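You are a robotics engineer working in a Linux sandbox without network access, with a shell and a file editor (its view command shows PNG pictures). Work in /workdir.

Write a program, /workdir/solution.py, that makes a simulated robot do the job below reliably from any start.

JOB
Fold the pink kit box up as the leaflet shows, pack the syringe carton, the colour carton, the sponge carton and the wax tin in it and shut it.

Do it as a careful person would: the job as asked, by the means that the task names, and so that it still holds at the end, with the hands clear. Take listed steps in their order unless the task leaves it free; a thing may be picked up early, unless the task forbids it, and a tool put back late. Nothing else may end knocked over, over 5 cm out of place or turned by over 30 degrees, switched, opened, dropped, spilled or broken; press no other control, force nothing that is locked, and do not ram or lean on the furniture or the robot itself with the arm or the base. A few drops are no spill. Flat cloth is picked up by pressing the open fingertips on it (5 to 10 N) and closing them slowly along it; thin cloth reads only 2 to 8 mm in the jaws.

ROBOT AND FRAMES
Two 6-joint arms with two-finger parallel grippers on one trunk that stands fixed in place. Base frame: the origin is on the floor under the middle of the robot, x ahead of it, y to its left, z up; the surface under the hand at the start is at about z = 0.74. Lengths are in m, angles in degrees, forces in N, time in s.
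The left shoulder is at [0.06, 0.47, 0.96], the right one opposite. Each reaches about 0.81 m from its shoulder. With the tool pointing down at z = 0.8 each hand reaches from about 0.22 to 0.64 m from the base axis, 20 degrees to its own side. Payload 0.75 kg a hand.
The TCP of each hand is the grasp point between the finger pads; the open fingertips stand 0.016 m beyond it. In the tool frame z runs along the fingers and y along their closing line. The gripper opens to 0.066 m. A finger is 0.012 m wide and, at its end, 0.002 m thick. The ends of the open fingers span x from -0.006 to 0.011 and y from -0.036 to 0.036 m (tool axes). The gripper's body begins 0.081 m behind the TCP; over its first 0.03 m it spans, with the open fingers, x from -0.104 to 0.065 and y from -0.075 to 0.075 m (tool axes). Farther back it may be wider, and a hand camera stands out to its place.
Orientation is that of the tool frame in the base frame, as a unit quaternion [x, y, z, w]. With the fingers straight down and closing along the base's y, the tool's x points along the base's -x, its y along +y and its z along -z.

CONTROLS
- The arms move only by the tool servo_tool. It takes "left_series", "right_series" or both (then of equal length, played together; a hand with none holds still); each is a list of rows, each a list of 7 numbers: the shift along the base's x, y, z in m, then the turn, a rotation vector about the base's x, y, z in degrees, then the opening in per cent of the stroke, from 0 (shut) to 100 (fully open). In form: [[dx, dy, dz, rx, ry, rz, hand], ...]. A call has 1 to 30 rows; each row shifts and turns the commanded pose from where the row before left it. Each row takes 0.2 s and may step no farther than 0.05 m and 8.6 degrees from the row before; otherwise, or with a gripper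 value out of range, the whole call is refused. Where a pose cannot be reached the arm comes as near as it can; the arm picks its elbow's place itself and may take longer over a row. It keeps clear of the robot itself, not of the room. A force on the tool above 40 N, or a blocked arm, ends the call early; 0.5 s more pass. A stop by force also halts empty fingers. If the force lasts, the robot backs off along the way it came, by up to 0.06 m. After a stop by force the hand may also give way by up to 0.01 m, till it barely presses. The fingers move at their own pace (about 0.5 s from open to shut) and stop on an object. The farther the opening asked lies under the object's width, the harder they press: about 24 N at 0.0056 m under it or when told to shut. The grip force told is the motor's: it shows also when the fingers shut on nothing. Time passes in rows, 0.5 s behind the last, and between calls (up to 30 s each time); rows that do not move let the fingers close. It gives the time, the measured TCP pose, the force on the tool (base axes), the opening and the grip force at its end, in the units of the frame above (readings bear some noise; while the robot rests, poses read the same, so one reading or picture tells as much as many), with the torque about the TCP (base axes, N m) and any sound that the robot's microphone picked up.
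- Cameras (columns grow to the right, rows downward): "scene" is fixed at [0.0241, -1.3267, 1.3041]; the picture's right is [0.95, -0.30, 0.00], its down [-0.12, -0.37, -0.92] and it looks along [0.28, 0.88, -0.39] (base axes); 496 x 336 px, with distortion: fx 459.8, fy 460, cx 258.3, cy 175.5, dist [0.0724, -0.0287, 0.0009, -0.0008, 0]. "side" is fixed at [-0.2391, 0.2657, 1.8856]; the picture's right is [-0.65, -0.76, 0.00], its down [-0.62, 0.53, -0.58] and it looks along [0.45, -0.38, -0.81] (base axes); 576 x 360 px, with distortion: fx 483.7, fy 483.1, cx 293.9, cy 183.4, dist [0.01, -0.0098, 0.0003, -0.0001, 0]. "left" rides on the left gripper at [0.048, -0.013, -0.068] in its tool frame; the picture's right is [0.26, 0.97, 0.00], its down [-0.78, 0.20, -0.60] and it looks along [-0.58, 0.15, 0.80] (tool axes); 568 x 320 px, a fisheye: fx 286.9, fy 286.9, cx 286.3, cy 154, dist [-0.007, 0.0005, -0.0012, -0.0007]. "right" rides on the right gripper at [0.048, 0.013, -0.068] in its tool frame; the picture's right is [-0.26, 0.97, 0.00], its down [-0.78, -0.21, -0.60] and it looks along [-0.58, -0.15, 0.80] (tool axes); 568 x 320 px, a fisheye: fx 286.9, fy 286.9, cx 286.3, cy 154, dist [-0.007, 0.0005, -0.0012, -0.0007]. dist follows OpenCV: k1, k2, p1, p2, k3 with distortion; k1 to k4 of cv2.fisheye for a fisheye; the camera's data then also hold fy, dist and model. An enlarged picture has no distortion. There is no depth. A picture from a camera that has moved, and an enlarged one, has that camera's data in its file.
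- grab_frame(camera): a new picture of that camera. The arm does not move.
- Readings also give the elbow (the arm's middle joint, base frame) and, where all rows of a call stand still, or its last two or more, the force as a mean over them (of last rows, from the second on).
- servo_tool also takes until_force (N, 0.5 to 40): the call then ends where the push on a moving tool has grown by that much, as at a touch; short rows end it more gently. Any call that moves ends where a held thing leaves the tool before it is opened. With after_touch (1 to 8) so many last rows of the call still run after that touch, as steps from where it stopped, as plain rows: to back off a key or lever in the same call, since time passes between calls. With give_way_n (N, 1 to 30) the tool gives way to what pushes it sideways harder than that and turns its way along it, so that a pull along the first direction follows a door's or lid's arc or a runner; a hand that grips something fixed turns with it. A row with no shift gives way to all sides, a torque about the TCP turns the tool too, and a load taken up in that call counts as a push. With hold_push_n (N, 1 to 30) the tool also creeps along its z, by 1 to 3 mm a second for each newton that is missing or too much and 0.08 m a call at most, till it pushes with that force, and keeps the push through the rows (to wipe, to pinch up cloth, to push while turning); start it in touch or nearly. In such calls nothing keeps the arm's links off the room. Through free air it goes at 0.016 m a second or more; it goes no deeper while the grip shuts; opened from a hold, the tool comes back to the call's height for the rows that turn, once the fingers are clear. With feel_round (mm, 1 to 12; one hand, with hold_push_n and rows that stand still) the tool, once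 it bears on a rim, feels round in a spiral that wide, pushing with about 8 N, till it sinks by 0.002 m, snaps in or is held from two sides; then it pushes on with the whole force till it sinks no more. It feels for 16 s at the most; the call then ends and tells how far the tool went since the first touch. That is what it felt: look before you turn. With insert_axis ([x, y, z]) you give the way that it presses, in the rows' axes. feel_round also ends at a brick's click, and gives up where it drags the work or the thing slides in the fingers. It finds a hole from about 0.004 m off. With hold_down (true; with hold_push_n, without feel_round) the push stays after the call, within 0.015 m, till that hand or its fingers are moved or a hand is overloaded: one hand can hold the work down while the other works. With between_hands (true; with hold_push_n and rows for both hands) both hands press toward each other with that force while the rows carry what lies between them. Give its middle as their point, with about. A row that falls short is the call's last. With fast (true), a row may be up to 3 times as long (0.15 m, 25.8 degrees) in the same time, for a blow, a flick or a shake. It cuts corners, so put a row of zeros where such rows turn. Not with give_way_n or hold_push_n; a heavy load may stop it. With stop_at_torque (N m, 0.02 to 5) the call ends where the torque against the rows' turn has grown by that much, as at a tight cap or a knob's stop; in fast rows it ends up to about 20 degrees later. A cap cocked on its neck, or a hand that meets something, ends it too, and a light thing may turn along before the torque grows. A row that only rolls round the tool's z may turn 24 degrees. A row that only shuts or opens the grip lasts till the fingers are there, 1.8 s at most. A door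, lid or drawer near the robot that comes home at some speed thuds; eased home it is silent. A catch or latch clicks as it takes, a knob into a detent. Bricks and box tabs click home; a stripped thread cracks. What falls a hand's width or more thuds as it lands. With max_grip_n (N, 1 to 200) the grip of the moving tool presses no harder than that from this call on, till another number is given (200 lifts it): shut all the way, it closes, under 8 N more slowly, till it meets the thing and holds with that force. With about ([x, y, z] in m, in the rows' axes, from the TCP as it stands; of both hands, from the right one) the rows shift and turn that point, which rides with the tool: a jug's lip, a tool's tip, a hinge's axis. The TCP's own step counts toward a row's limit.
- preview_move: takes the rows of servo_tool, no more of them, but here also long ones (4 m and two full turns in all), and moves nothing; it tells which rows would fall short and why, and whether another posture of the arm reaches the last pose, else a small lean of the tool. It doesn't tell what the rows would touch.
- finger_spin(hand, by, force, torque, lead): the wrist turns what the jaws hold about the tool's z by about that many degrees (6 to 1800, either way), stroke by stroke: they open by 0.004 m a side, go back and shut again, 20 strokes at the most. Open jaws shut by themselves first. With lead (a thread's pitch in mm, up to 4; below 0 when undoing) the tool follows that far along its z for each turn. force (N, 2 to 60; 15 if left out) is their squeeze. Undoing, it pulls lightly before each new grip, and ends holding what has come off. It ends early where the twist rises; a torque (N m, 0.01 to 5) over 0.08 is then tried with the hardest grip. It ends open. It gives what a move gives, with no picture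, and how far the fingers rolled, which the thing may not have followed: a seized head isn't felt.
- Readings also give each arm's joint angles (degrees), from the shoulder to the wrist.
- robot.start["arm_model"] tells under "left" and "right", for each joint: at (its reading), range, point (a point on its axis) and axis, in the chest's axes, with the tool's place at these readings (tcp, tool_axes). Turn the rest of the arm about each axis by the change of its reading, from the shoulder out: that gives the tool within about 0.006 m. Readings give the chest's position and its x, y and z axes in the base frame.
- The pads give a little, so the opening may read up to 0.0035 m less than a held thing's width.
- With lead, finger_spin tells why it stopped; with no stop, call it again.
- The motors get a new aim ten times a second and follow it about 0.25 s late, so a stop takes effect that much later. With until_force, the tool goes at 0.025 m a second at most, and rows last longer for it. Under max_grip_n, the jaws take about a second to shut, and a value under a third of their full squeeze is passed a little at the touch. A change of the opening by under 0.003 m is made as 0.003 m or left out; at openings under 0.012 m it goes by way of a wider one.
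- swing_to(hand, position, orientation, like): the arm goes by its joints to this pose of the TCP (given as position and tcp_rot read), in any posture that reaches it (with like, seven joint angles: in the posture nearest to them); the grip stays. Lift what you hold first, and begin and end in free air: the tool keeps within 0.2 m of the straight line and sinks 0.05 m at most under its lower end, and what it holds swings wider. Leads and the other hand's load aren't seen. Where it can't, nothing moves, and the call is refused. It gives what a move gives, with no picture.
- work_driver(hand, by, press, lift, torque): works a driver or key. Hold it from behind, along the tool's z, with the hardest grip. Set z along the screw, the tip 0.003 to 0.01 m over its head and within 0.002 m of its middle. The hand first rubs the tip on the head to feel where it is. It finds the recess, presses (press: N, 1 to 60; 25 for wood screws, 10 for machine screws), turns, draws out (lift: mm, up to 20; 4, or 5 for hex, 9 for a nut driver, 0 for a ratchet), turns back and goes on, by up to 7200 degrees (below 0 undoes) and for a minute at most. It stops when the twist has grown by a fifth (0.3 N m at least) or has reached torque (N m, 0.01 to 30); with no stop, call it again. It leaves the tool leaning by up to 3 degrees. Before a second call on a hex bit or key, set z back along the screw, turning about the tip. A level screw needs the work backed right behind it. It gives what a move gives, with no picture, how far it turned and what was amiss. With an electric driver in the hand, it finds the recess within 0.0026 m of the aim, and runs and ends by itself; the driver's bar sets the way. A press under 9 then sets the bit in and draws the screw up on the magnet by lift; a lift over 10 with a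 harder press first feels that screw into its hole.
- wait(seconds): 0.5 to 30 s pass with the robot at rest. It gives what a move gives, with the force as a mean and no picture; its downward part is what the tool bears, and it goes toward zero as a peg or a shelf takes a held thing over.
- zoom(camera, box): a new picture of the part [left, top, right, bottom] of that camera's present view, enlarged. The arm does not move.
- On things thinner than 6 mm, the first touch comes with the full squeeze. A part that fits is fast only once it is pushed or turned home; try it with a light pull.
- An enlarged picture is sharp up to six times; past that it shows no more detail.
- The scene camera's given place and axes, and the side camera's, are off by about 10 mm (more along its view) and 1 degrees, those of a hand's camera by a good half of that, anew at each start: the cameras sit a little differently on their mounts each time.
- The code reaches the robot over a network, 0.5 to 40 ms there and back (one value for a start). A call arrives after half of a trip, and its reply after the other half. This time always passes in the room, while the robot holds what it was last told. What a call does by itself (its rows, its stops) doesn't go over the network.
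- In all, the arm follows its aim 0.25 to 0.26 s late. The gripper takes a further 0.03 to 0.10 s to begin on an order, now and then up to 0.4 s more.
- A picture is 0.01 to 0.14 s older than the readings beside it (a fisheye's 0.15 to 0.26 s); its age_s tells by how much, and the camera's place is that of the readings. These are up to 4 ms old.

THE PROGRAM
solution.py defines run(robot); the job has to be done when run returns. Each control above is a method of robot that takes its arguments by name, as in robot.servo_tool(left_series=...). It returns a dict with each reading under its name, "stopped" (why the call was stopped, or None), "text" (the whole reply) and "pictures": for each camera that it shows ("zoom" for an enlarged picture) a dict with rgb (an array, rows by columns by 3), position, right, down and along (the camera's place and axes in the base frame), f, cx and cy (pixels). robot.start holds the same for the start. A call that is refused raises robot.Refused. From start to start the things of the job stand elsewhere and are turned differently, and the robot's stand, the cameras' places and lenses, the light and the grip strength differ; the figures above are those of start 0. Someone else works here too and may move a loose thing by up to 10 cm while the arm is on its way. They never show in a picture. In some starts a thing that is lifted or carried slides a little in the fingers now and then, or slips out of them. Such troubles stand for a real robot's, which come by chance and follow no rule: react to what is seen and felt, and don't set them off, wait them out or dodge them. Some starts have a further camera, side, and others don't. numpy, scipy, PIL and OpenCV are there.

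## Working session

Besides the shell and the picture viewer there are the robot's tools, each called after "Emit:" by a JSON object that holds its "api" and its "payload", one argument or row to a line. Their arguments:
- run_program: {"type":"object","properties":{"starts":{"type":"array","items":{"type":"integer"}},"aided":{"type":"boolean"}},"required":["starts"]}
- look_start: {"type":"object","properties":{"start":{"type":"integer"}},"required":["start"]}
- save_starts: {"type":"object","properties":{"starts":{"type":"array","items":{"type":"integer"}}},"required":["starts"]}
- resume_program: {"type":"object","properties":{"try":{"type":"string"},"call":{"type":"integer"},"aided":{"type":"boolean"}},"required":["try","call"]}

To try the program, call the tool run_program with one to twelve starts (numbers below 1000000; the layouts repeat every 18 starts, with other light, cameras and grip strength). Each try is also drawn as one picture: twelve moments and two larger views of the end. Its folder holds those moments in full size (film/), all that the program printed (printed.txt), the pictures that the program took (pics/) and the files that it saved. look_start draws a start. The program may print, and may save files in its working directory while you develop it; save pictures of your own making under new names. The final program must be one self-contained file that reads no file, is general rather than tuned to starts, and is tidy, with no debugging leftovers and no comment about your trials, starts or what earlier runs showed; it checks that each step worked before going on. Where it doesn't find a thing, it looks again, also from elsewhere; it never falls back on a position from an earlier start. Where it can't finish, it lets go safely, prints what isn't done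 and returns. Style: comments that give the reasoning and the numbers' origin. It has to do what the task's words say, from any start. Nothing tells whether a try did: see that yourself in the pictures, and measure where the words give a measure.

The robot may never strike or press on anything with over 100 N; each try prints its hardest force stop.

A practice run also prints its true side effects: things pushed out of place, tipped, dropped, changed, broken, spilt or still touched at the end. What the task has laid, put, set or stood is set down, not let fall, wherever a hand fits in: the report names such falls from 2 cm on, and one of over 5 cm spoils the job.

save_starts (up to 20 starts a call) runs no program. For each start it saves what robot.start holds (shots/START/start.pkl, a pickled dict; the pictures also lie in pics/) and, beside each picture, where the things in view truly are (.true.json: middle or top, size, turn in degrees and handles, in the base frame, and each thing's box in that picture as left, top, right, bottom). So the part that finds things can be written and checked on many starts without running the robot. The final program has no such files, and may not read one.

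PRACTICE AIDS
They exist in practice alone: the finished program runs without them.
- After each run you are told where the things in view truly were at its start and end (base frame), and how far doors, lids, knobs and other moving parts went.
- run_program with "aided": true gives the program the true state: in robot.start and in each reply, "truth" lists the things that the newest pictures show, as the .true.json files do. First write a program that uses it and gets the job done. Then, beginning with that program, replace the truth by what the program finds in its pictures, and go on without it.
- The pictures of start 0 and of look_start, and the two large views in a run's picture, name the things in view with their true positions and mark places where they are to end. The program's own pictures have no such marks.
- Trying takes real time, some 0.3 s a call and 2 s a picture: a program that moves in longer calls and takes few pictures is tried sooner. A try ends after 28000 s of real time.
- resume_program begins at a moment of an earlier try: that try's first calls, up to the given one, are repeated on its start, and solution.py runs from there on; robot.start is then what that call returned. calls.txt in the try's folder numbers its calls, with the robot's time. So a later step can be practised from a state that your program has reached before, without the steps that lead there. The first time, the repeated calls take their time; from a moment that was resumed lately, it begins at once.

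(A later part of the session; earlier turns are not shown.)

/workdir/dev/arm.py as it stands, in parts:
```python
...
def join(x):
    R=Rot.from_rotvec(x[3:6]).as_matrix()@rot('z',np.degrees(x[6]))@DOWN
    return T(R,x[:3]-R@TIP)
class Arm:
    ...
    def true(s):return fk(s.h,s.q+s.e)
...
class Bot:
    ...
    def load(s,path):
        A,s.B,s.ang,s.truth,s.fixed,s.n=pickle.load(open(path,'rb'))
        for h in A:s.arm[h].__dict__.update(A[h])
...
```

```bash
cd /workdir/dev; cat arm.py comp.py ear.py
```

```text
MM=1e-3
STIFF=np.array([1.6,4.0,3.6,0.75,1.2,0.2])
BAND=np.array([0.37,0.8,0.33,0.22,0.18,0.33])
def hand(tip,yaw=0,lean=0,toward=0,side=0,w=0.0):
    """tool pose from the tip point (mm). yaw: heading of the camera's view; the hand leans by lean towards heading toward. side: +-1 = that finger's inner corner"""
    R=rot('z',toward)@rot('y',lean)@rot('z',-toward)@rot('z',yaw)@DOWN
    return T(R,np.array(tip)*MM-R@(TIP+[0,side*w*MM/2,0]))
def about(axis,deg,point):
    R=Rot.from_rotvec(np.array(axis,float)*np.radians(deg)).as_matrix();c=np.array(point)*MM
    return T(R,c-R@c)
def sh(*d):return T(None,np.array(d)*MM)
def split(h,M):
    z=-M[:3,2];ax=np.cross([0,0,1],z);n=np.linalg.norm(ax);lean=ax/(n+1e-12)*np.arctan2(n,z[2])
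    Y=Rot.from_rotvec(-lean).as_matrix()@M[:3,:3]@DOWN;mid=SIGN[h]*np.radians(45)
    return np.r_[app(M,TIP),lean,(np.arctan2(Y[1,0],Y[0,0])-mid+np.pi)%(2*np.pi)-np.pi+mid]
def join(x):
    R=Rot.from_rotvec(x[3:6]).as_matrix()@rot('z',np.degrees(x[6]))@DOWN
    return T(R,x[:3]-R@TIP)
class Arm:
    def __init__(s,h,r):
        s.h=h;s.e=np.zeros(6);s.r=r;s.cmd=pose(r,h);s.lag=np.zeros(6);s.goal=s.cmd.copy();s.k=1;s.g=r[h+'_gripper_width']*1000;s.HE=None;s.F=np.zeros(3);s.side=0
    @property
    def q(s):return ik(s.h,pose(s.r,s.h))
    @property
    def true(s):return fk(s.h,s.q+s.e)
    @property
    def width(s):return s.r[s.h+'_gripper_width']
    @property
    def force(s):return np.array(s.r[s.h+'_wrist_force'])
    def dense(s,poses,grips,step,turn,fresh):
        a=split(s.h,s.true if fresh else s.goal);out=[];g0=s.g
        for M,g in zip(poses,grips):
            b=split(s.h,M);n=int(max(np.linalg.norm(b[:3]-a[:3])/step,np.degrees(np.linalg.norm(b[3:]-a[3:]))/turn,0.001)-1e-6)+1
            out+=[(join(a+(b-a)*k/n),g0+(g-g0)*k/n) for k in range(1,n+1)];a=b;g0=g
        return out
    def rows(s,path,fresh,F=None):
        q0=s.q if fresh else ik(s.h,s.goal)-s.e;rows=[];C=s.cmd;lag=s.lag;states=[]
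        for i,(M,g) in enumerate(path):
            f=s.F if F is None else s.F+(F-s.F)*(i+1)/len(path);q=ik(s.h,M)
            if q is None:raise RuntimeError('unreachable')
            q=q-s.e;lag=np.clip(lag+(q-q0)/0.06,-1,1);q0=q;N=fk(s.h,q+BAND*lag+jac(s.h,q,TIP+[0,s.side*min(g+3,66)/2000,0])[:3].T@f/STIFF)
            d=N[:3,3]-C[:3,3];w=Rot.from_matrix(N[:3,:3]@C[:3,:3].T).as_rotvec(degrees=True)
            k=min(1,0.049/(np.linalg.norm(d)+1e-9),8.5/(np.linalg.norm(w)+1e-9));d,w=d*k,w*k
            C=T(Rot.from_rotvec(w,degrees=True).as_matrix()@C[:3,:3],C[:3,3]+d)
            rows.append([*map(float,d),*map(float,w),float(np.clip(g/0.66,0,100))]);states.append((C,lag,M,g,f))
        return rows,states
    def learn(s):
        miss=s.q+s.e-ik(s.h,s.goal);c=ik(s.h,s.cmd)
        if c is not None:s.cmd=fk(s.h,c+miss*abs(s.lag)*max(1/s.k,0.6));s.k+=1
    def lost(s):s.cmd=pose(s.r,s.h);s.goal=s.true;s.lag=np.zeros(6);s.k=1;s.F=np.zeros(3)
class Bot:
    def __init__(s,robot):
        s.robot=robot;s.r=robot.start;s.out=open('out.txt','w');s.n=0;s.truth={};s.ang={};s.fixed=dict(robot.start['pictures'])
        s.arm={h:Arm(h,s.r) for h in SIGN};s.L,s.R=s.arm['left'],s.arm['right'];s.note(s.r);s.B=None
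    def fingers(s):
        for h,a in s.arm.items():
            p=s.robot.start['pictures'][h];a.HE,n=fit_fingers(p,inv(pose(s.r,h))@campose(p),a.width)
    def p(s,*a):print(s.n,*a,file=s.out,flush=True)
    def note(s,r):
        for t in r.get('truth',[]):s.truth[t['name'].replace('pink kit box ','')]=t
    def call(s,name,**kw):
        r=getattr(s.robot,name)(**kw);s.n+=1;s.note(r)
        if 'left_position' in r:
            s.r=r
            for a in s.arm.values():a.r=r
        return r
    def wait(s,t=0.5):s.call('wait',seconds=t)
    def at(s,a):return inv(s.B)@a.true
    def tip(s,a,side=0):return app(s.at(a),TIP+[0,side*a.width/2,0])*1000
    def move(s,a,poses,g=None,step=25,turn=6,free=False,fresh=False,world=False,tag='',quiet=False,other=None,push=None,**kw):
        def prep(a,poses,g):
            if isinstance(poses,np.ndarray) and poses.ndim==2:poses=[poses]
            gs=[a.g if g is None else g]*len(poses) if np.ndim(g)==0 else g
            if np.ndim(g)==0 and g is not None:a.g=g
            return a.dense([M if world else s.B@M for M in poses],gs,step*MM,turn,fresh)
        P={a:prep(a,poses,g)}
        if other:P[other[0]]=prep(*other)
        n=max(map(len,P.values()));plan={x:x.rows(p+[p[-1]]*(n-len(p)),fresh,s.B[:3,:3]@np.array(push,float) if push is not None and x is a else None) for x,p in P.items()}
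        for i in range(0,n,30):
            r=s.call('servo_tool',**{x.h+'_series':rows[i:i+30] for x,(rows,_) in plan.items()},**kw)
            for x,(_,st) in plan.items():x.cmd,x.lag,x.goal,x.g,x.F=st[min(i+30,n)-1]
            if r['stopped']:break
        extra=[k+':'+str(v)[:120] for k,v in r.items() if not k.startswith(('left_','right_','chest','text','truth','pictures','stopped','time_s')) and 'joints allow' not in k and 'stops so far' not in k]
        if any('out of reach' in x for x in extra):s.p(tag,extra);raise RuntimeError('reach')
        if free:s.wait()
        for x in plan:
            e=(app(x.true,TIP)-app(x.goal,TIP))@s.B[:3,:3]*1000
            if not quiet or r['stopped'] or extra:s.p(tag,x.h[0],'tip',np.round(s.tip(x),1),'err',np.round(e,1),'F',np.round(x.force@s.B[:3,:3]),'w %.1f'%(x.width*1000),'G',s.r[x.h+'_grip_force'],(r['stopped'] or '')[:70],*extra)
            if r['stopped'] or np.linalg.norm(e)>30:x.lost()
            elif free:x.learn()
        return r
    def exact(s,a,M,tol=1.0,n=3,**kw):
        s.move(a,M,free=True,fresh=True,quiet=True,**kw);M=a.goal
        for i in range(n):
            if np.linalg.norm(app(a.true,TIP)-app(M,TIP))<tol*MM:break
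            s.move(a,M,world=True,free=True,fresh=True,quiet=True)
        s.p('exact',a.h[0],np.round(s.tip(a),1),'err',np.round((app(a.true,TIP)-app(M,TIP))*1000,1))
    def g(s,a):return inv(s.B)@a.goal
    def grip(s,a,g,**kw):return s.move(a,[s.g(a)]*2,g=g,**kw)
    def snap(s,cam,box=None):
        q=s.call('grab_frame',camera=cam) if box is None else s.call('zoom',camera=cam,box=[float(b) for b in box])
        return list(q['pictures'].values())[0]
    def look(s,cam,centre,rad):
        p=s.fixed[cam];X=app(inv(campose(p)),centre);c=project(p,X);k=rad/np.linalg.norm(X)*p['f'];a=p['rgb'].shape[1]/p['rgb'].shape[0]
        return s.snap(cam,[max(0,c[0]-k*a),max(0,c[1]-k),min(p['rgb'].shape[1],c[0]+k*a),min(p['rgb'].shape[0],c[1]+k)])
    def angles(s):
        b=s.truth.get('pink kit box',{})
        return ' '.join('%s=%.1f'%(''.join(w[0] for w in n.split()),t['now']) for n,t in sorted(s.truth.items()) if 'now' in t and abs(t['now'])>0.5)+' %s %s t%s'%(b.get('centre'),b.get('yaw'),b.get('tilt'))
    def watch(s,at=(0,0,20),rad=0.1,cam='scene',tag=''):
        s.look(cam,app(s.B,np.array(at)*MM),rad);s.p(tag,'   watch',s.angles())
    def see(s,a,calib=False,free=(),tag=''):
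        s.wait();p=s.snap(a.h);s.ang.update({n:t['now'] for n,t in s.truth.items() if 'now' in t})
        M0=s.at(a);C,an,n=fit_box(p,M0@a.HE,s.ang,finger_mask(p,a.HE,a.width),free)
        M=C@inv(a.HE)
        if calib:a.e=ik(a.h,s.B@M)-a.q;a.goal=a.true
        cv2.imwrite('fit_%03d.png'%s.n,draw(p,C,an))
        s.p(tag,'   see',a.h[0],n,'tip',np.round(app(M,TIP)*1000,1),'d',np.round((app(M,TIP)-app(M0,TIP))*1000,1))
    def truebox(s):
        b=s.truth['pink kit box'];s.B=T(rot('z',b['yaw']-180),[*b['centre'][:2],0.74])
    def dump(s,name):
        s.p('STATE',name);pickle.dump(({h:{k:v for k,v in a.__dict__.items() if k!='r'} for h,a in s.arm.items()},s.B,s.ang,s.truth,{c:{**p,'rgb':p['rgb'][:,:,:1]*0} for c,p in s.fixed.items()},s.n),open(name+'.pkl','wb'))
    def load(s,path):
        A,s.B,s.ang,s.truth,s.fixed,s.n=pickle.load(open(path,'rb'))
        for h in A:s.arm[h].__dict__.update(A[h])
def run(robot):
    np.set_printoptions(suppress=True);main(Bot(robot))
def cs(a):return np.array([np.cos(np.radians(a)),np.sin(np.radians(a))])
class Crease:
    def __init__(s,name,L,at,yaw,pt=None):
        _,p,d,_=PANELS[name];p=pt or p;s.name=name;s.L=L;s.d=np.array([*d,0.]);s.t=np.array([-d[1],d[0],0.])
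        s.o=s.d*(s.d[:2]@p)+abs(s.t)*at;s.yaw=yaw;s.head=np.degrees(np.arctan2(-d[1],-d[0]))
        s.side=1 if (rot('z',yaw)@[0,1,0])@s.d<0 else -1
    def pose(s,d,al,w,z=3):return hand(s.o-s.d*d+[0,0,z],s.yaw,al,s.head,s.side,w)
    def edge(s,th):return s.L*cs(th)+1.5*cs(th-90)+[0,1.5]
    def width(s,d,al,th):
        N=np.array([-d,3.]);e=s.edge(th)-N;we=e@cs(al)-0.1*max(0,e@cs(al+90));n=cs(th-90)
        wt=(1.5+(np.array([0,1.5])-N)@n)/(cs(al)@n) if cs(al)@n>0.05 else 1e3
        return we if th<90+al-6 else wt
def logW(b,a,c,t=''):
    b.snap(a.h);m=np.array(b.r[a.h+'_moment'])@b.B[:3,:3];F=a.force@b.B[:3,:3]
    f=lambda x:np.round([(x-c.o)@c.d,x[2]],1)
    b.p(t,'th',b.truth[c.name]['now'],np.round(np.array(b.truth['pink kit box']['centre'])*1000).astype(int),'needle',f(b.tip(a,c.side)),'pen',f(b.tip(a,-c.side)),'F',np.round([F@c.d,F@c.t,F[2]]),'sh %.2f'%share(b,a,c),'w %.1f G %.1f'%(a.width*1e3,b.r[a.h+'_grip_force']),(b.r['stopped'] or '')[:20])
def share(b,a,c):
    m=np.array(b.r[a.h+'_moment'])@b.B[:3,:3];F=a.force@b.B[:3,:3]
    return 0.5+(m@c.t+0.016*F@c.d)/max(F[2],8)/max(a.width,0.02)
def truepose(b):
    P=[];Q=[];F=frames({n:t['now'] for n,t in b.truth.items() if 'now' in t})
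    for n in('left side','right side','front wall','back wall'):
        t=b.truth[n];P.append([*np.array(PANELS[n][1])/1000]);Q.append(t['pivot'][:2])
    P,Q=np.array(P),np.array(Q);q=Q-Q.mean(0);yaw=np.degrees(np.arctan2(np.sum(P[:,0]*q[:,1]-P[:,1]*q[:,0]),np.sum(P*q)))
    b.B=T(rot('z',yaw),[*Q.mean(0),0.74])
def sync(b):b.snap('side');b.snap('scene');truepose(b);b.ang={n:t['now'] for n,t in b.truth.items() if 'now' in t}

def plan(c,th0,end,amax=45):
    al=-2.6 if th0<4 else float(np.clip(th0-52,-1,20))
    d=max(x for x in np.arange(5,42,0.5) if c.width(x,al,th0)<61.2)
    N=np.array([-d,3.]);h=(c.edge(th0)-N)@cs(al+90);path=[(al,c.width(d,al,th0),th0)]
    if th0<4:amax=27
    for th in np.arange(th0+1,end+0.1):
        e=c.edge(th)-N;st=np.degrees(np.arctan2(e[1],e[0])-np.arcsin(min(1,h/np.linalg.norm(e))))
        if st>amax and th-amax<48:break
        al=min(amax,max(al,st,th-65),al+1)
        if e@cs(al)+0.1*(e@cs(al+90))<4:break
        path.append((al,c.width(d,al,th),th))
    return d,np.array(path)
def thin(path,n):return path[np.round(np.linspace(0,len(path)-1,n)).astype(int)]


def compass(b,a,c,th0,end=170,wait=5,G=20):
    d,path=plan(c,th0,end);al,w0,_=path[0];flat=th0<4;Q=dict(quiet=True);a.side=c.side
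    P=19 if flat else 12
    if flat:al=-3.0
    F=np.array([0,0,-P-2])-c.d*2;H=lambda lean:dict(hold_push_n=float(P*cs(lean)[0]),hold_down=True,quiet=True)
    b.p('compass',c.name,th0,'d',d,'to',np.round(path[-1]))
    b.move(a,c.pose(d,al,66,25+c.L*cs(th0)[1]),g=66,free=True,quiet=True,max_grip_n=200);b.see(a,False)
    if not flat:b.move(a,c.pose(d-4,al,66,9),quiet=True)
    b.exact(a,c.pose(d,al,66,7),1.5)
    b.move(a,[c.pose(d,al,66,z) for z in(5,3,3,3,3)],push=F,**Q)
    b.move(a,[c.pose(d,al,66,3)]*3,**H(0));logW(b,a,c,'press')
    if flat:
        for sg,n in((-1,5),(1,6)):
            for i in range(n):
                if (share(b,a,c)-0.7)*sg>0:break
                al+=0.5*sg;b.move(a,[c.pose(d,al,66,3)]*2,**H(0));logW(b,a,c,'level')
        b.move(a,[c.pose(d,al,66-k,3) for k in(1,2,3,4,5,5,5)],g=30,max_grip_n=12,**H(0));logW(b,a,c,'grip')
        a.g=30;go=thin(path,18);b.move(a,[c.pose(d,x+al+2.6,w,3) for x,w,_ in go],**H(15));logW(b,a,c,'top')
    else:
        go=np.r_[[(al,66+(w0-66)*k/3,th0) for k in(1,2)],thin(path,min(36,len(path)//3+2))];k=np.searchsorted(go[:,0],30)
        for part,lean in((go[:k],10),(go[k:],42)):
            r=b.move(a,[c.pose(d,x,w,3) for x,w,_ in part],g=[max(0,w-1.5) for _,w,_ in part],max_grip_n=G,step=99,turn=8,**H(lean));logW(b,a,c,'%.0f/%.0f/%.0f'%tuple(part[-1]))
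            if r['stopped']:break
    while wait>0:b.wait(min(wait,30));wait-=30;logW(b,a,c,'held')
    G0=b.g(a);w=a.width*1000;ws=np.linspace(w,66,int((66-w)/8)+3)[1:];out=lambda x,k=0:G0@sh(0,-c.side*(x-w)/2,-k)
    a.g=w;b.move(a,[out(x) for x in ws],g=list(ws),max_grip_n=200,push=a.F*0.4,**Q);logW(b,a,c,'open')
    a.k=1;b.move(a,[out(66,2),out(66,5)],push=[0,0,0],**Q);b.move(a,[out(66,50),c.pose(d,0,66,80)],free=True,quiet=True)
    sync(b);b.p(b.angles())
def wallpose(name,at,s,phi,yaw):
    _,p,d,_=PANELS[name];d=np.array([*d,0.]);o=d*(d[:2]@p)+abs(np.array([-d[1],d[0],0.]))*at
    return o,d
def carry(b,a,c,x,y,yaw):
    th=b.ang[c.name];phi=max(th,85);E=c.o+c.d*c.L*cs(th)[0]+[0,0,1.5+c.L*cs(th)[1]];ax=c.d*cs(phi)[0]+[0,0,cs(phi)[1]]
    P=lambda k:hand(E+ax*k,c.yaw,phi-90,c.head)
    b.move(a,P(25),g=36,free=True,quiet=True);b.exact(a,P(-20),2,step=12)
    b.grip(a,0,max_grip_n=16,tag='carry');G=sh(0,0,1)@b.g(a);B1=T(rot('z',yaw),[x,y,0.74])
    b.B=B1;b.move(a,G,step=10,turn=3,free=True,quiet=True);b.exact(a,G,2)
    b.grip(a,30,max_grip_n=200,quiet=True);b.move(a,P(30),free=True,quiet=True);sync(b);b.p(b.angles())
def crease(b,a,c,target,top):
    end=min(top,10+(target+2)/0.632)
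    for i in range(4):
        th=b.ang.get(c.name,0)
        if th>target-4:break
        compass(b,a,c,th,end,wait=5 if th<27 else 30)
def pin(b,a,at,yaw,lean,toward,P=22):
    H=lambda z:hand((*at,z),yaw,lean,toward);a.side=0
    b.move(a,H(70),g=0,free=True,quiet=True);b.move(a,H(10),free=True,quiet=True)
    b.move(a,[H(z) for z in(7,5,4,4,4,4)],push=[0,0,-P-2],quiet=True)
    b.move(a,[H(4)]*3,hold_push_n=float(P*cs(lean)[0]),hold_down=True,tag='pin')
def unpin(b,a):
    G=b.g(a);a.k=1;b.move(a,[G,sh(0,0,2)@G,sh(0,0,5)@G],push=[0,0,0],quiet=True);b.move(a,sh(0,0,80)@G,free=True,quiet=True)

def earpose(b,name,th,yaw,w,gap=0):
    par,pt,d,poly=PANELS[name];su=np.sign(pt[0]);F=frames({par:min(90,b.ang[par]+3),name:th})[name];s=abs(poly[:,1]).max()*1000-73.3-15
    E=app(F,np.array([su*102,pt[1]+d[1]*s,0])*MM);n=F[:3,2];E[2]=np.clip(E[2],0.011,0.014)
    R=rot('y',-su*np.clip((th-70)*0.25,0,15))@hand((0,0,0),yaw,28,90*d[1])[:3,:3];side=np.sign(R[0,1]*su)
    C=np.array([[x,side*(w/2+y),16] for x in(-1.35,8.5) for y in(0,2.1)])*MM
    mid=C.mean(0);nh=np.r_[n[:2],0]/np.linalg.norm(n[:2])
    return T(R,E-R@mid-nh*(((C-mid)@R.T@n).max()+gap*MM))
def ear(b,a,name,yaw,end=138,wait=15):
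    th0=b.ang.get(name,0);W=lambda th:float(np.clip(40-th*0.3,26,50));P=lambda th,gap=0:earpose(b,name,th,yaw,W(th),gap)
    b.move(a,sh(0,0,60)@P(th0,9),g=W(th0),free=True,quiet=True);b.see(a,False)
    b.move(a,P(th0,9),step=15,free=True,quiet=True)
    for ts in(np.linspace(th0,60,10),np.linspace(66,end,10)):
        b.move(a,[P(t) for t in ts],g=[W(t) for t in ts],tag='swept');b.snap(a.h);b.snap('side');b.p(b.angles())
    b.wait(wait)
    b.move(a,[P(t) for t in np.linspace(end,62,8)],quiet=True);b.move(a,sh(0,0,60)@P(62),quiet=True);sync(b);b.p(b.angles())
```

```bash
cd /workdir/dev; for f in front.py lid.py e23.py e27.py e29.py e34.py e36.py e37.py e40.py; do echo "#### $f"; cat $f; done; cat mk.sh o.sh show.py mont.py
```

```text
#### front.py
def st(b,t=''):
    b.snap('side');b.snap('left');A={n:x['now'] for n,x in b.truth.items() if 'now' in x}
    b.p(t,'a',[A.get(n) for n in('front wall','wall top','inner wall')],'ears',[round(A[n]) for n in('left front ear','right front ear','left side','right side')],b.truth['pink kit box']['centre'],b.truth['pink kit box'].get('tilt'),'R',np.round(b.R.force))
def two(up,lo,u=0):
    d=np.array(lo,float)-up;w=np.linalg.norm(d);return hand((u,*up),0,np.degrees(np.arctan2(-d[1],d[0])),90,-1,w),w
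def onwall(a1,x,s=34):return np.array([76.6,1.5])+47.1*cs(a1)+6.7*cs(a1+x/2)+s*cs(a1+x)+1.5*cs(a1+x-90)
#### lid.py
def sl(b,t=''):
    b.snap('side');b.snap('scene');A={n:x['now'] for n,x in b.truth.items() if 'now' in x}
    q=app(inv(b.B),np.array(b.truth['lid']['pivot']))*1000;c=app(inv(b.B),np.array(b.truth['pink kit box']['centre']))*1000;A['back wall']=round(np.degrees(np.arctan2(q[2]-1.5,-q[1]+c[1]-76.6)))
    b.p(t,'a',[A.get(n) for n in('back wall','lid','lid flap','left lid wing','right lid wing','left back ear','right back ear')],b.truth['pink kit box']['centre'],b.truth['pink kit box'].get('tilt'),'L',np.round(b.L.force))
def lidpt(ab,al,s,off=1.5):
    p=np.array([76.6,1.5])+47*cs(ab)+s*cs(ab+al)+off*cs(ab+al-90);return np.array([-p[0],p[1]])
def flappose(ab,al,af,k):
    p=lidpt(ab,al,143.3,0)+k*cs(ab+al+af)*[-1,1];return hand((0,*p),0,min(45,ab+al+af-90),90)
def lid(b):
    R,L=b.R,b.L;af=b.ang['lid flap'];L.side=R.side=0
    H=lambda z:hand((0,61.5,z),0,45,90)
    b.move(L,H(80),g=0,free=True,quiet=True);b.see(L);b.exact(L,H(53));b.move(L,[H(z) for z in(51,49.5,49.5,49.5)],push=[0,-1,-14],tag='hold')
    b.move(R,hand((0,-180,140),-90,20,-90),g=40,free=True,quiet=True)
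    for n in('right back ear','left back ear'):ear(b,R,n,-90,152)
    b.move(R,hand((0,-200,140),0,0),free=True,quiet=True);b.dump('s1')
    lid2(b)
def lid2(b):
    R,L=b.R,b.L;af=b.ang['lid flap'];L.side=R.side=0
    b.move(R,flappose(0,0,af,60),g=36,free=True,quiet=True);b.exact(R,flappose(0,0,af,19),2,step=12)
    b.move(R,[b.g(R)]*7,g=0,max_grip_n=10,tag='grip')
    for t in(20,50):b.move(R,[flappose(x*0.88,x*0.12,af,19) for x in(t-15,t-7,t)],step=12,tag='lift');sl(b)
    b.wait(5);b.move(R,[flappose(x*0.92,x*0.08,af,19) for x in(40,30)],step=12,quiet=True)
    b.move(R,[b.g(R)]*3,g=36,max_grip_n=200,quiet=True);b.move(R,flappose(28,2,af,80),quiet=True);sl(b)
    b.move(R,[hand((0,-300,190),0,0),hand((0,-300,110),0,45,-90)],g=0,quiet=True);b.dump('s2')
    P=lambda ab,al,l,s=105:hand((0,*lidpt(ab,al,s,3)),0,l,-90)
    b.move(R,[hand((0,-300,45),0,55,-90),hand((0,-240,45),0,58,-90)],quiet=True)
    for x in((40,5,62,105),(60,8,65,70),(78,8,60,35),(96,8,50,15),(92,18,50,60),(90,30,50),(90,50,45),(89,68,42),(89,76,42),(89,82,42)):
        b.move(R,P(*x),step=10,tag='push')
        if x[0]==96:b.wait(20)
        sl(b)
    b.watch((0,50,50),0.12,'side');b.dump('s3')
def state(b):
    b.snap('side');b.snap('scene');b.snap('left');A={n:x['now'] for n,x in b.truth.items() if 'now' in x}
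    t=b.truth['pink kit box'];b.B=T(rot('z',t['yaw']-180),[*t['centre'][:2],0.74])
    q=app(inv(b.B),np.array(b.truth['lid']['pivot']))*1000
    return np.degrees(np.arctan2(q[2]-1.5,-q[1]-76.6)),A['lid'],A['lid flap']
def flappt(ab,al,af,k,off=3):return lidpt(ab,al,143.3,0)+(k*cs(ab+al+af)+off*cs(ab+al+af-90))*[-1,1]
#### e23.py
def st(b,t=''):
    b.snap('side');b.snap('left');A={n:x['now'] for n,x in b.truth.items() if 'now' in x}
    b.p(t,'a',[A.get(n) for n in('front wall','wall top','inner wall')],'ears',[round(A[n]) for n in('left front ear','right front ear','left side','right side')],b.truth['pink kit box']['centre'],b.truth['pink kit box'].get('tilt'),'R',np.round(b.R.force),b.r.get('sound',''))
def main(b):
    b.load('/workdir/runs/033_start4/s2.pkl');R,L=b.R,b.L
    unpin(b,R);b.move(L,hand((0,200,130),-90,20,90),free=True,quiet=True)
    b.move(R,hand((0,-45,120),-90,0),free=True,quiet=True)
    carry(b,R,Crease('right side',46.7,0,-90),0.35,-0.06,0)
    b.move(R,hand((0,-120,130),0,20,-90),free=True,quiet=True)
    b.move(L,hand((0,160,110),0,0,90),free=True,quiet=True);b.see(L,True)
    compass(b,L,Crease('inner wall',47.9,0,0,(0,126.5)),0)
    P=lambda v,z,lean:hand((0,v,z),0,lean,90,1,66);L.side=1
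    b.move(L,P(185,50,45),g=66,free=True,quiet=True);b.see(L,True)
    pin(b,R,(0,5),0,42,-90,26);sync(b);b.dump('s1')
    b.exact(L,P(183,4,45))
    for v,z,l in[(170,4,45),(160,7,45),(140,22,45),(112,28,48)]+[(76.6+41*cs(a)[0]+1.5*cs(a)[1],1.5+41*cs(a)[1]-1.5*cs(a)[0],l) for a,l in((50,52),(65,56),(80,58),(92,58))]:
        b.move(L,P(v,z,l),step=6,tag='push');st(b)
    b.watch((0,70,40),0.15,'scene');b.wait(20);b.move(L,[b.g(L)]*2,tag='held');st(b)
    b.move(L,[P(100,36,55),P(125,30,50),P(170,70,45)],step=10,tag='back');st(b);b.dump('s2')
#### e27.py
def main(b):
    b.load('/workdir/runs/034_start4/s2.pkl');R,L=b.R,b.L
    unpin(b,R);pin(b,R,(15,-30),0,42,-90,22);sync(b);L.side=-1
    S=[];U=48
    for a1,x,s,lean,w,f in[(30,16,38,50,15,0),(60,15,38,50,15,2),(80,18,38,50,25,3),(89,28,38,52,38,4),(89,45,38,54,48,5),(86,60,37,50,52,6)]:
        up=onwall(a1,x,s);S.append((*two(up,up+w*cs(-lean),U),f*cs(a1+x+90)))
    for a1,x,s,lo,f in[(83,78,35,(83,35),6),(83,95,34,(82,33),7),(84,110,33,(81,30),8),(86,125,33,(80,27),9),(88,140,33,(79,23),8),(90,153,33,(78,20),6),(90,167,33,(78,17),4),(90,180,33,(78,15.5),2)]:
        S.append((*two(onwall(a1,x,s),lo,U),(0,-f)))
    b.move(L,S[0][0],g=15,free=True,quiet=True)
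    for i,(M,w,f) in enumerate(S[1:]):
        r=b.move(L,M,g=[w-1.5],step=6,turn=4,push=[0,*f],tag='roll',quiet=i<12)
        if i%3==0:st(b)
    b.move(L,[b.g(L)]*6,g=0,max_grip_n=12,tag='pinch');st(b)
    unpin(b,R);b.dump('s1')
    P=lambda z:hand((-50,70.5,z),-90,30,180)
    b.move(R,hand((-60,-60,110),-90,30,180),free=True,quiet=True);b.see(R,True)
    b.move(R,P(75),free=True,quiet=True);b.see(R);st(b);b.exact(R,P(57));b.dump('s2')
    for z,f in((53,6),(52,12),(51,18),(50,24),(50,30)):
        b.move(R,[P(z)]*3,push=[0,0,-f],tag='press');st(b)
    b.watch((0,70,40),0.15,'side')
    b.move(R,[P(51),P(55),P(80)],push=[0,0,0],tag='up');st(b)
    b.move(L,[b.g(L)]*4,g=30,max_grip_n=200,push=[0,0,0],tag='open');st(b);b.watch((0,70,40),0.15,'side');b.dump('s3')
#### e29.py
def main(b):
    b.load('/workdir/runs/039_start4/s2.pkl');R,L=b.R,b.L
    P=lambda z:hand((-50,69.5,z+4),90,20,180)
    b.move(R,P(62),free=True,quiet=True);b.exact(R,P(56));b.watch((0,70,60),0.15,'side')
    for z,f in((53,6),(52,12),(51,18),(50,24),(50,30)):
        b.move(R,[P(z)]*3,push=[0,0,-f],tag='press');st(b)
        if b.r['stopped']:break
    b.watch((0,70,40),0.15,'side')
    b.move(R,[P(51),P(55),P(80)],push=[0,0,0],tag='up');st(b)
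    b.move(L,[b.g(L)]*4,g=30,max_grip_n=200,push=[0,0,0],tag='open');st(b);b.watch((0,70,40),0.15,'side');b.dump('s3')
#### e34.py
def ear2(b,a,name,yaw,end=158,wait=30):
    sync(b);th0=b.ang.get(name,0);W=lambda th:float(np.clip(40-th*0.3,26,50));P=lambda th,gap=0:earpose(b,name,th,yaw,W(th),gap)
    b.move(a,sh(0,0,60)@P(th0,9),g=W(th0),free=True,quiet=True);b.see(a,False)
    b.move(a,P(th0,9),step=15,free=True,quiet=True)
    ts=np.linspace(th0,end,10);b.move(a,[P(t) for t in ts],g=[W(t) for t in ts],tag='swept');x=0
    for i in range(3):
        b.snap(a.h);b.snap('side');now=b.truth[name]['now'];b.p(now,b.truth['pink kit box']['centre'])
        if now>end-4:break
        x+=(end-now)*0.55;b.move(a,[P(end,-x)]*3,tag='more')
    b.wait(wait)
    b.move(a,[P(t) for t in np.linspace(end,70,8)],quiet=True);b.move(a,sh(0,0,60)@P(70),quiet=True);sync(b);b.p(b.angles())
def hold(b):
    L=b.L;H=lambda z:hand((0,72,z),0,45,90)
    b.move(L,H(80),g=0,free=True,quiet=True);b.exact(L,H(55));b.move(L,[H(z) for z in(52,50,50,50)],push=[0,-1,-14],tag='hold')
def main(b):
    b.load('/workdir/runs/044_start4/s1.pkl');R,L=b.R,b.L;L.side=R.side=0
    b.move(R,hand((0,-200,140),0,0),free=True,quiet=True);hold(b)
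    b.move(R,hand((0,-180,140),-90,20,-90),g=40,free=True,quiet=True)
    for n in('right back ear','left back ear'):ear2(b,R,n,-90)
    b.move(R,hand((0,-200,140),0,0),free=True,quiet=True);b.dump('s1');af=b.ang['lid flap']
    b.move(R,flappose(0,0,af,60),g=36,free=True,quiet=True);b.exact(R,flappose(0,0,af,19),2,step=12)
    b.move(R,[b.g(R)]*7,g=0,max_grip_n=10,tag='grip')
    for t in(20,40,60):b.move(R,[flappose(x*0.88,x*0.12,af,19) for x in(t-14,t-7,t)],step=12,tag='lift');sl(b)
    b.wait(5);b.move(R,[flappose(x*0.92,x*0.08,af,19) for x in(45,32)],step=12,quiet=True)
    b.move(R,[b.g(R)]*3,g=36,max_grip_n=200,quiet=True);b.move(R,flappose(28,2,af,80),quiet=True);sl(b)
    b.move(R,[hand((0,-300,190),0,0),hand((0,-300,110),0,45,-90)],g=0,quiet=True);sync(b);b.dump('s2')
#### e36.py
def main(b):
    b.load('/workdir/runs/046_start4/s1.pkl');R,L=b.R,b.L;L.side=R.side=0;af=b.ang['lid flap']
    H=lambda z:hand((0,74.5,z),0,45,90)
    unpin(b,L);b.move(L,H(70),free=True,quiet=True);b.exact(L,H(55));b.move(L,[H(z) for z in(52,50,50,50)],push=[0,-1,-12],tag='hold')
    b.move(R,flappose(0,0,af,60),g=36,free=True,quiet=True);b.exact(R,flappose(0,0,af,19),2,step=12)
    b.move(R,[b.g(R)]*7,g=0,max_grip_n=10,tag='grip')
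    b.move(R,[flappose(x*0.8,x*0.2,af,19) for x in(5,12,20,28,35)],step=12,tag='lift');sl(b)
    b.wait(10);b.move(R,[flappose(x*0.8,x*0.2,af,19) for x in(27,18)],step=12,quiet=True)
    b.move(R,[b.g(R)]*3,g=36,max_grip_n=200,quiet=True);b.move(R,flappose(14,4,af,80),quiet=True);sl(b)
    b.move(R,[hand((0,-300,150),0,0),hand((0,-310,80),0,45,-90)],g=0,quiet=True);b.dump('s1')
    P=lambda ab,al,l,s=105:hand((0,*lidpt(ab,al,s,3)),0,l,-90)
    b.move(R,[hand((0,-300,14),0,45,-90),hand((0,-250,14),0,45,-90),hand((0,-236,45),0,55,-90)],step=12,quiet=True);sl(b)
    for x in((30,10,62,110),(55,12,65,85),(75,14,60,60),(90,16,55,45)):
        b.move(R,P(*x),step=10,tag='push');sl(b)
    b.wait(15)
    for x in((90,30,50,80),(89,50,45),(88,62,42)):
        b.move(R,P(*x),step=10,tag='push');sl(b)
    b.dump('s2')
    for x in((87,70,42),(87,76,42),(87,82,42),(88,88,42),(89,92,42)):
        b.move(R,P(*x),step=4,tag='push');sl(b)
    b.watch((0,50,50),0.12,'side');b.dump('s3')
    b.move(R,sh(0,-20,70)@b.g(R),step=5,quiet=True);sl(b);b.wait(10);sl(b);b.watch((0,0,50),0.12,'side');b.watch((0,0,50),0.12)
#### e37.py
def main(b):
    b.load('/workdir/runs/048_start4/s1.pkl');R,L=b.R,b.L;L.side=0;R.side=-1
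    Q=lambda v,z,l,w=66:hand((0,v,z),0,l,-90,-1,w)
    P=lambda ab,al,l,s,w=66:Q(*lidpt(ab,al,s,1.5),l,w)
    b.move(R,Q(-300,40,60),g=66,free=True,quiet=True);b.exact(R,Q(-290,7,60))
    b.move(R,[Q(-262,7,60),Q(-250,14,60),Q(-232,36,62)],step=6,tag='scoop');sl(b)
    for x in((25,12,65,102),(45,14,65,106),(65,15,65,111),(80,15,62,116),(92,16,58,120)):
        b.move(R,P(*x),step=10,tag='push');sl(b)
    b.wait(15)
    for x in((90,30,55,120,66),(89,48,50,118,30),(88,62,45,116,0)):
        b.move(R,P(*x),g=[x[-1]],step=10,tag='push');sl(b)
    b.dump('s2')
    for x in((87,70,42),(87,76,42),(87,82,42),(88,88,42),(89,92,42)):
        b.move(R,P(*x,114,0),step=4,tag='push');sl(b)
    b.watch((0,50,50),0.12,'side');b.dump('s3')
    b.move(R,sh(0,-20,70)@b.g(R),step=5,quiet=True);sl(b);b.wait(10);sl(b);b.watch((0,0,50),0.12,'side');b.watch((0,0,50),0.12)
#### e40.py
def main(b):
    b.load('/workdir/runs/050_start4/s1.pkl');R,L=b.R,b.L;L.side=0;R.side=0
    ab,al,af=state(b);t0=ab+al;b.p(ab,al,af)
    def H(t,s,up=0,w=36,dip=46):
        return hand((0,*lidpt(86,t-86,s,1.5+up)),0,dip-(180-t),90,-1,w)
    b.move(L,[hand((0,140,140),0,30,90),H(t0,140,25)],g=36,free=True,quiet=True);b.exact(L,H(t0,134,6))
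    b.move(L,H(t0+1,132),step=3,push=[0,0,-2],tag='take');sl(b)
    b.move(R,[sh(0,-20,30)@b.g(R),hand((0,-130,90),-90,35,-90)],g=50,quiet=True);state(b)
    b.move(R,hand((0,-95,34),-90,35,-90),free=True,quiet=True);b.exact(R,hand((0,-84,34),-90,35,-90));sl(b);b.dump('s2');v0=b.tip(R)[1]
    b.move(R,[b.g(R)]*2,push=[0,2,0],quiet=True)
    for t,s,F in((t0,122,2),(t0,112,4),(t0,104,5),(163,104,5),(167,104,5),(170,104,5)):
        b.move(L,H(t,s),step=3,push=[0,-F,-2],tag='tuck');sl(b);b.p(np.round(b.tip(L,1),1),np.round(b.tip(R),1))
    b.watch((0,50,50),0.12,'side');b.dump('s3')
    b.move(L,[H(170,112,0,40,35),H(170,120,0,55,15)],g=[40,55],step=3,push=[0,0,-3],tag='off');sl(b)
    for t,f in((175,4),(179,6),(181,8)):b.move(L,H(t,122,0,55,0),step=3,push=[0,0,-f],tag='press');sl(b)
    b.wait(30);b.move(L,[H(178,122,0,55,0),H(170,122,40,55,10)],step=5,push=[0,0,0],quiet=True);sl(b)
    b.move(R,sh(0,-50,60)@b.g(R),push=[0,0,0],quiet=True);sl(b)
    b.wait(30);sl(b);b.watch((0,0,50),0.12,'side');b.watch((0,0,50),0.12)
#!/bin/bash
cd /workdir/dev; cat "$@" > ../solution.py
#!/bin/bash
d=$(ls -d /workdir/runs/* | tail -1); echo $d; sed -e 's/  */ /g' -e 's/\[ /[/g' -e 's/\. / /g' -e 's/\.\]/]/g' $d/out.txt | cut -c1-${2:-200} | sed -n "${1:-1,200}p"; tail -3 $d/printed.txt | cut -c1-200
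import sys,glob,os;sys.path.insert(0,'/workdir/dev')
from base import *;from mont import mont
d=sorted(glob.glob('/workdir/runs/*'))[-1] if len(sys.argv)<6 else glob.glob('/workdir/runs/%03d*'%int(sys.argv[5]))[0]
what=sys.argv[1];cols=int(sys.argv[2]);sc=float(sys.argv[3]);sel=sys.argv[4] if len(sys.argv)>4 else ':'
fs=sorted(sum([glob.glob(d+'/'+w) for w in what.split(',')],[]),key=lambda f:''.join(c for c in f.split('/')[-1] if c.isdigit()))
fs=[f for f in fs if '/000_' not in f]
fs=[fs[int(i)] for i in sel.split(',') if int(i)<len(fs)] if ':' not in sel else eval('fs[%s]'%sel)
mont(fs,'/workdir/v/m.png',cols,sc,0.8);print(d,len(fs))
import sys,cv2,numpy as np
def mont(fs,out,cols=3,scale=1.0,gamma=1.0):
    ims=[cv2.imread(f) if isinstance(f,str) else f for f in fs]
    H=max(i.shape[0] for i in ims);W=max(i.shape[1] for i in ims)
    T=[]
    for f,i in zip(fs,ims):
        o=np.zeros((H,W,3),np.uint8);o[:i.shape[0],:i.shape[1]]=(255*(i/255.)**gamma).astype(np.uint8)
        if isinstance(f,str): cv2.putText(o,f.split('/')[-1][:-4],(3,14),0,0.5,(0,255,255),1)
        T.append(o)
    while len(T)%cols:T.append(np.zeros((H,W,3),np.uint8))
    g=np.vstack([np.hstack(T[i:i+cols]) for i in range(0,len(T),cols)])
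    cv2.imwrite(out,cv2.resize(g,None,fx=scale,fy=scale,interpolation=cv2.INTER_AREA if scale<1 else cv2.INTER_CUBIC))
if __name__=='__main__':
    mont(sys.argv[4:],'/workdir/v/m.png',int(sys.argv[1]),float(sys.argv[2]),float(sys.argv[3]))
```

```bash
cd /workdir; ls; ls shots/4 shots/4/pics; python3 -c "
import json
d=json.load(open('shots/4/pics/'+sorted(__import__('os').listdir('shots/4/pics'))[-1]))
print(type(d))
for t in (d if isinstance(d,list) else d.get('things',d)):print(json.dumps(t)[:420])
" | head -40
```

```text
dev
pics
runs
shots
solution.py
start0
summ.py
v
shots/4:
pics
start.pkl

shots/4/pics:
000_left.json
000_left.png
000_left.true.json
000_right.json
000_right.png
000_right.true.json
000_scene.json
000_scene.png
000_scene.true.json
000_side.json
000_side.png
000_side.true.json
<class 'dict'>
{"name": "pink kit box", "centre": [0.4, -0.085, 0.741], "size": [0.183, 0.153, 0.003], "yaw": 175.0, "tilt": 0, "foot_top_z": [0.74, 0.743], "box": [231, 184, 315, 248]}
{"name": "syringe carton", "centre": [0.437, 0.173, 0.749], "size": [0.125, 0.03, 0.019], "yaw": -162.0, "tilt": 0, "foot_top_z": [0.74, 0.759], "box": [297, 150, 337, 162]}
{"name": "pink kit box inside", "top": [0.4, -0.087, 0.743], "size": [0.156, 0.116], "yaw": 175.0}
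{"name": "colour carton", "centre": [0.324, 0.275, 0.749], "size": [0.072, 0.042, 0.019], "yaw": -94.0, "tilt": 0, "foot_top_z": [0.74, 0.759], "box": [286, 119, 306, 138]}
{"name": "sponge carton", "centre": [0.541, 0.097, 0.749], "size": [0.056, 0.04, 0.019], "yaw": -90.0, "tilt": 0, "foot_top_z": [0.74, 0.759], "box": [332, 171, 350, 192]}
{"name": "wax tin", "centre": [0.625, 0.196, 0.749], "size": [0.048, 0.048, 0.019], "yaw": 97.0, "tilt": 0, "foot_top_z": [0.74, 0.759], "box": [368, 159, 385, 174]}
{"name": "pink kit box right side", "centre": [0.285, -0.075, 0.741], "moves": "turns", "axis": [0.09, 1.0, 0.0], "pivot": [0.309, -0.077, 0.741], "now": 0.0, "shut_open": [90.0, 0.0], "box": [217, 179, 258, 221]}
{"name": "pink kit box right back ear", "centre": [0.277, -0.174, 0.741], "handles": [[0.279, -0.195, 0.741]], "moves": "turns", "axis": [-1.0, 0.09, 0.0], "pivot": [0.278, -0.148, 0.741], "now": 0.0, "shut_open": [90.0, 0.0], "box": [210, 214, 230, 235]}
{"name": "pink kit box back wall", "centre": [0.391, -0.185, 0.741], "moves": "turns", "axis": [-1.0, 0.09, 0.0], "pivot": [0.393, -0.162, 0.741], "now": -0.0, "shut_open": [90.0, 0.0], "box": [220, 221, 290, 262]}
{"name": "pink kit box front wall", "centre": [0.409, 0.014, 0.741], "moves": "turns", "axis": [1.0, -0.09, 0.0], "pivot": [0.407, -0.009, 0.741], "now": -0.0, "shut_open": [90.0, 0.0], "box": [259, 174, 322, 206]}
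{"name": "pink kit box right front ear", "centre": [0.295, 0.027, 0.741], "handles": [[0.301, 0.049, 0.741]], "moves": "turns", "axis": [1.0, -0.09, 0.0], "pivot": [0.291, -0.002, 0.741], "now": -0.0, "shut_open": [90.0, 0.0], "box": [246, 169, 267, 184]}
{"name": "pink kit box wall top", "centre": [0.412, 0.041, 0.741], "moves": "turns", "axis": [1.0, -0.09, 0.0], "pivot": [0.411, 0.038, 0.741], "now": -0.0, "shut_open": [90.0, 0.0], "box": [268, 173, 321, 194]}
{"name": "pink kit box left side", "centre": [0.515, -0.096, 0.741], "moves": "turns", "axis": [-0.09, -1.0, 0.0], "pivot": [0.491, -0.094, 0.741], "now": 0.0, "shut_open": [90.0, 0.0], "box": [291, 207, 329, 254]}
{"name": "pink kit box inner wall", "centre": [0.414, 0.068, 0.741], "handles": [[0.415, 0.083, 0.741]], "moves": "turns", "axis": [1.0, -0.09, 0.0], "pivot": [0.412, 0.044, 0.741], "now": 0.0, "shut_open": [90.0, 0.0], "box": [270, 164, 327, 193]}
{"name": "pink kit box right lid wing", "centre": [0.278, -0.274, 0.741], "handles": [[0.264, -0.283, 0.741]], "moves": "turns", "axis": [0.09, 1.0, 0.0], "pivot": [0.296, -0.272, 0.741], "now": 0.0, "shut_open": [90.0, 0.0], "box": [181, 235, 220, 275]}
{"name": "pink kit box lid", "centre": [0.383, -0.28, 0.741], "moves": "turns", "axis": [-1.0, 0.09, 0.0], "pivot": [0.389, -0.209, 0.741], "now": 0.0, "shut_open": [90.0, 0.0], "box": [188, 235, 280, 311]}
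```

```bash
cd /workdir/dev; cat t8.py; python3 - <<'E'
import json,glob,numpy as np
for s in range(18):
    T={}
    for f in glob.glob(f'/workdir/shots/{s}/pics/*.true.json'):
        d=json.load(open(f))
        for t in (d if isinstance(d,list) else d.get('things',d)):T[t['name']]=t
    o=[]
    for n in('pink kit box','syringe carton','colour carton','sponge carton','wax tin'):
        t=T.get(n)
        o.append('%s(%d,%d,%d)'%(n[:2],t['centre'][0]*1000,t['centre'][1]*1000,(t['yaw']+90)%180-90) if t else n[:2]+'?')
    print(s,' '.join(o),[n for n in T if 'pink' not in n and n not in('syringe carton','colour carton','sponge carton','wax tin')])
E
python3 mont.py 2 1.0 0.8 /workdir/shots/4/pics/000_{left,right,scene,side}.png
```

```text
import sys;sys.path.insert(0,'/workdir/dev')
from base import *
def ortho(p,res=0.004,z=0.74):
    xs=np.arange(0.9,-0.05,-res);ys=np.arange(0.7,-0.8,-res)
    X=np.stack([*np.meshgrid(xs,ys,indexing='ij'),np.full((len(xs),len(ys)),z)],-1)
    uv=project(p,app(inv(campose(p)),X)).astype(np.float32)
    im=cv2.remap(p['rgb'],uv[...,0],uv[...,1],cv2.INTER_LINEAR)
    im=(255*(im/255.)**0.7).astype(np.uint8)
    for x in(0.2,0.4,0.6):im[int((0.9-x)/res),::4]=(255,255,0)
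    im[::4,int(0.7/res)]=(255,255,0)
    return im
ims=[]
for s in map(int,sys.argv[2:]):
    p=pickle.load(open(f'/workdir/shots/{s}/start.pkl','rb'))['pictures'][sys.argv[1]]
    im=ortho(p,0.0045);cv2.putText(im,str(s),(5,20),0,0.6,(0,255,0),2);ims.append(im)
cv2.imwrite('/workdir/v/m.png',np.vstack([np.hstack(ims[i:i+4]) for i in range(0,len(ims),4)])[...,::-1])
0 pi(414,-265,-21) sy(275,139,4) co(263,-35,-67) sp(529,-23,-40) wa(409,-23,-62) []
1 pi(383,-199,2) sy(306,266,0) co(409,80,-66) sp(525,162,77) wa(258,32,-32) []
2 pi(343,-167,30) sy(519,47,-4) co(516,186,-10) sp(302,185,41) wa(332,87,-6) []
3 pi(436,-136,-9) sy(522,236,40) co(411,230,2) sp(370,134,-47) wa(267,235,0) []
4 pi(400,-85,-5) sy(437,173,18) co(324,275,86) sp(541,97,-90) wa(625,196,-83) []
5 pi(352,-110,-8) sy(505,79,-15) co(570,313,44) sp(475,195,-28) wa(378,189,-12) []
6 pi(420,-225,30) sy(459,181,-39) co(569,7,-83) sp(289,169,-15) wa(373,28,-28) []
7 pi(453,-33,0) sy(672,168,-37) co(555,218,-10) sp(391,209,63) wa(622,294,-87) []
8 pi(312,-79,13) sy(494,92,-11) co(486,230,84) sp(389,241,-58) wa(300,296,-89) []
9 pi(314,-111,-12) sy(362,146,-12) co(592,144,38) sp(230,223,-83) wa(404,253,-72) []
10 pi(480,-154,11) sy(641,110,-83) co(576,259,43) sp(545,142,18) wa(449,133,1) ['stand post', 'syringe barrel']
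11 pi(423,-326,10) sy(595,-37,-77) co(301,6,42) sp(461,106,-52) wa(418,-91,12) []
12 pi(264,-184,10) sy(368,61,7) co(359,231,80) sp(495,60,-30) wa(243,140,-43) ['box leaflet']
13 pi(321,-265,-5) sy(495,-53,34) co(322,-30,86) sp(246,20,30) wa(384,56,-28) []
14 pi(384,-120,7) sy(552,119,-70) co(406,301,-33) sp(345,138,-32) wa(239,263,-61) []
15 pi(462,-205,-15) sy(554,132,-80) co(346,58,-57) sp(225,106,41) wa(330,158,-89) []
16 pi(519,-245,7) sy(361,30,-85) co(587,65,23) sp(269,-155,-50) wa(245,58,82) []
17 pi(359,-292,-21) sy(407,-60,-14) co(477,68,-64) sp(277,-72,48) wa(347,85,-64) []
```

View /workdir/v/m.png

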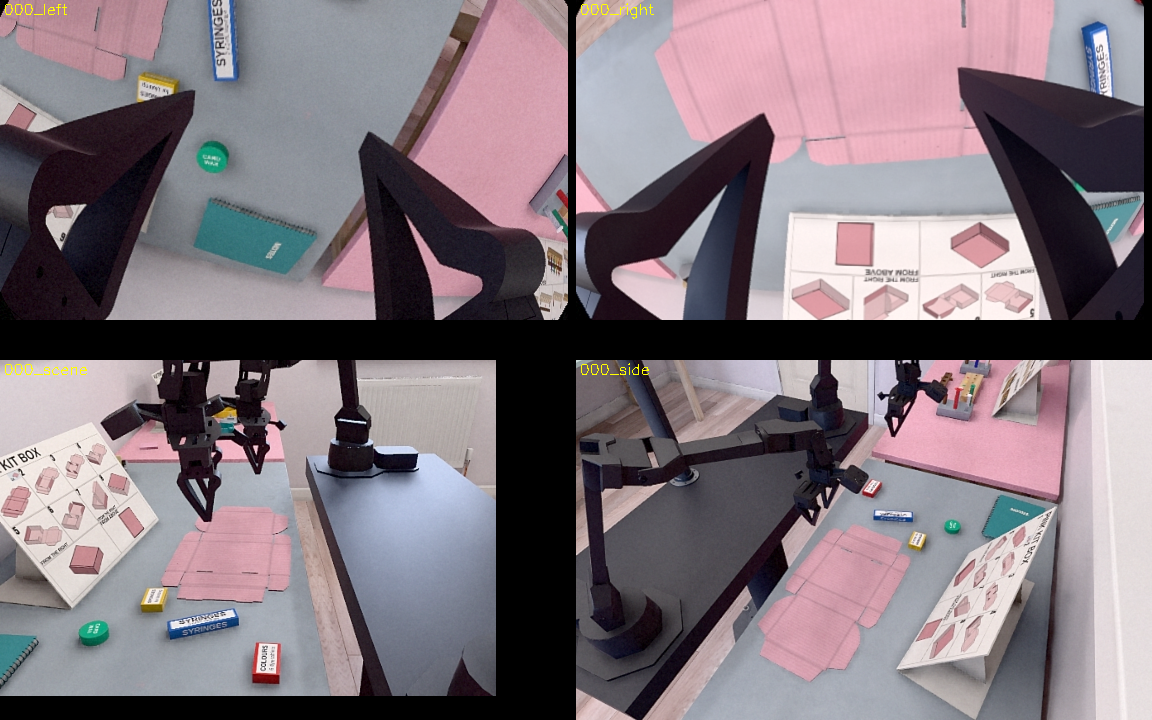

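```bash
cd /workdir; ls runs/044_start4 | head -30; ls runs/044_start4/pics | grep -E "(left|right).png" | tr '\n' ' '; ls runs/046_start4/pics | grep -E "(left|right).png" | tr '\n' ' '; ls runs/046_start4/pics | head -5;  du -sh runs; df -h /workdir | tail -1; python3 -c "import black" ; python3 -c "import pyflakes"; python3 -V
```

```text
calls.txt
film
film.png
fit_626.png
fit_652.png
fit_677.png
fit_706.png
fit_730.png
fit_757.png
fit_782.png
out.txt
pics
printed.txt
s1.pkl
s2.pkl
s3.pkl
solution.py
685_right.png 692_right.png 694_right.png 696_right.png 698_right.png 700_right.png 702_right.png 711_right.png 719_right.png 721_right.png 723_right.png 725_right.png 727_right.png 736_right.png 746_right.png 748_right.png 750_right.png 753_right.png 755_right.png 766_right.png 771_right.png 773_right.png 775_right.png 777_right.png 779_right.png 781_right.png 790_right.png 800_right.png 802_right.png 804_right.png 806_right.png 808_right.png 817_right.png 825_right.png 827_right.png 829_right.png 831_right.png 833_right.png 843_left.png 865_right.png 869_right.png 872_right.png 875_right.png 887_right.png 891_right.png 894_right.png 897_right.png 844_scene.json
844_scene.png
860_side.json
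860_side.png
861_scene.json
882M	runs
/dev/vda        252G  2.4G   79G   3% /
Python 3.13.15Traceback (most recent call last):
  File "<string>", line 1, in <module>
    import black
ModuleNotFoundError: No module named 'black'
Traceback (most recent call last):
  File "<string>", line 1, in <module>
    import pyflakes
ModuleNotFoundError: No module named 'pyflakes'
```

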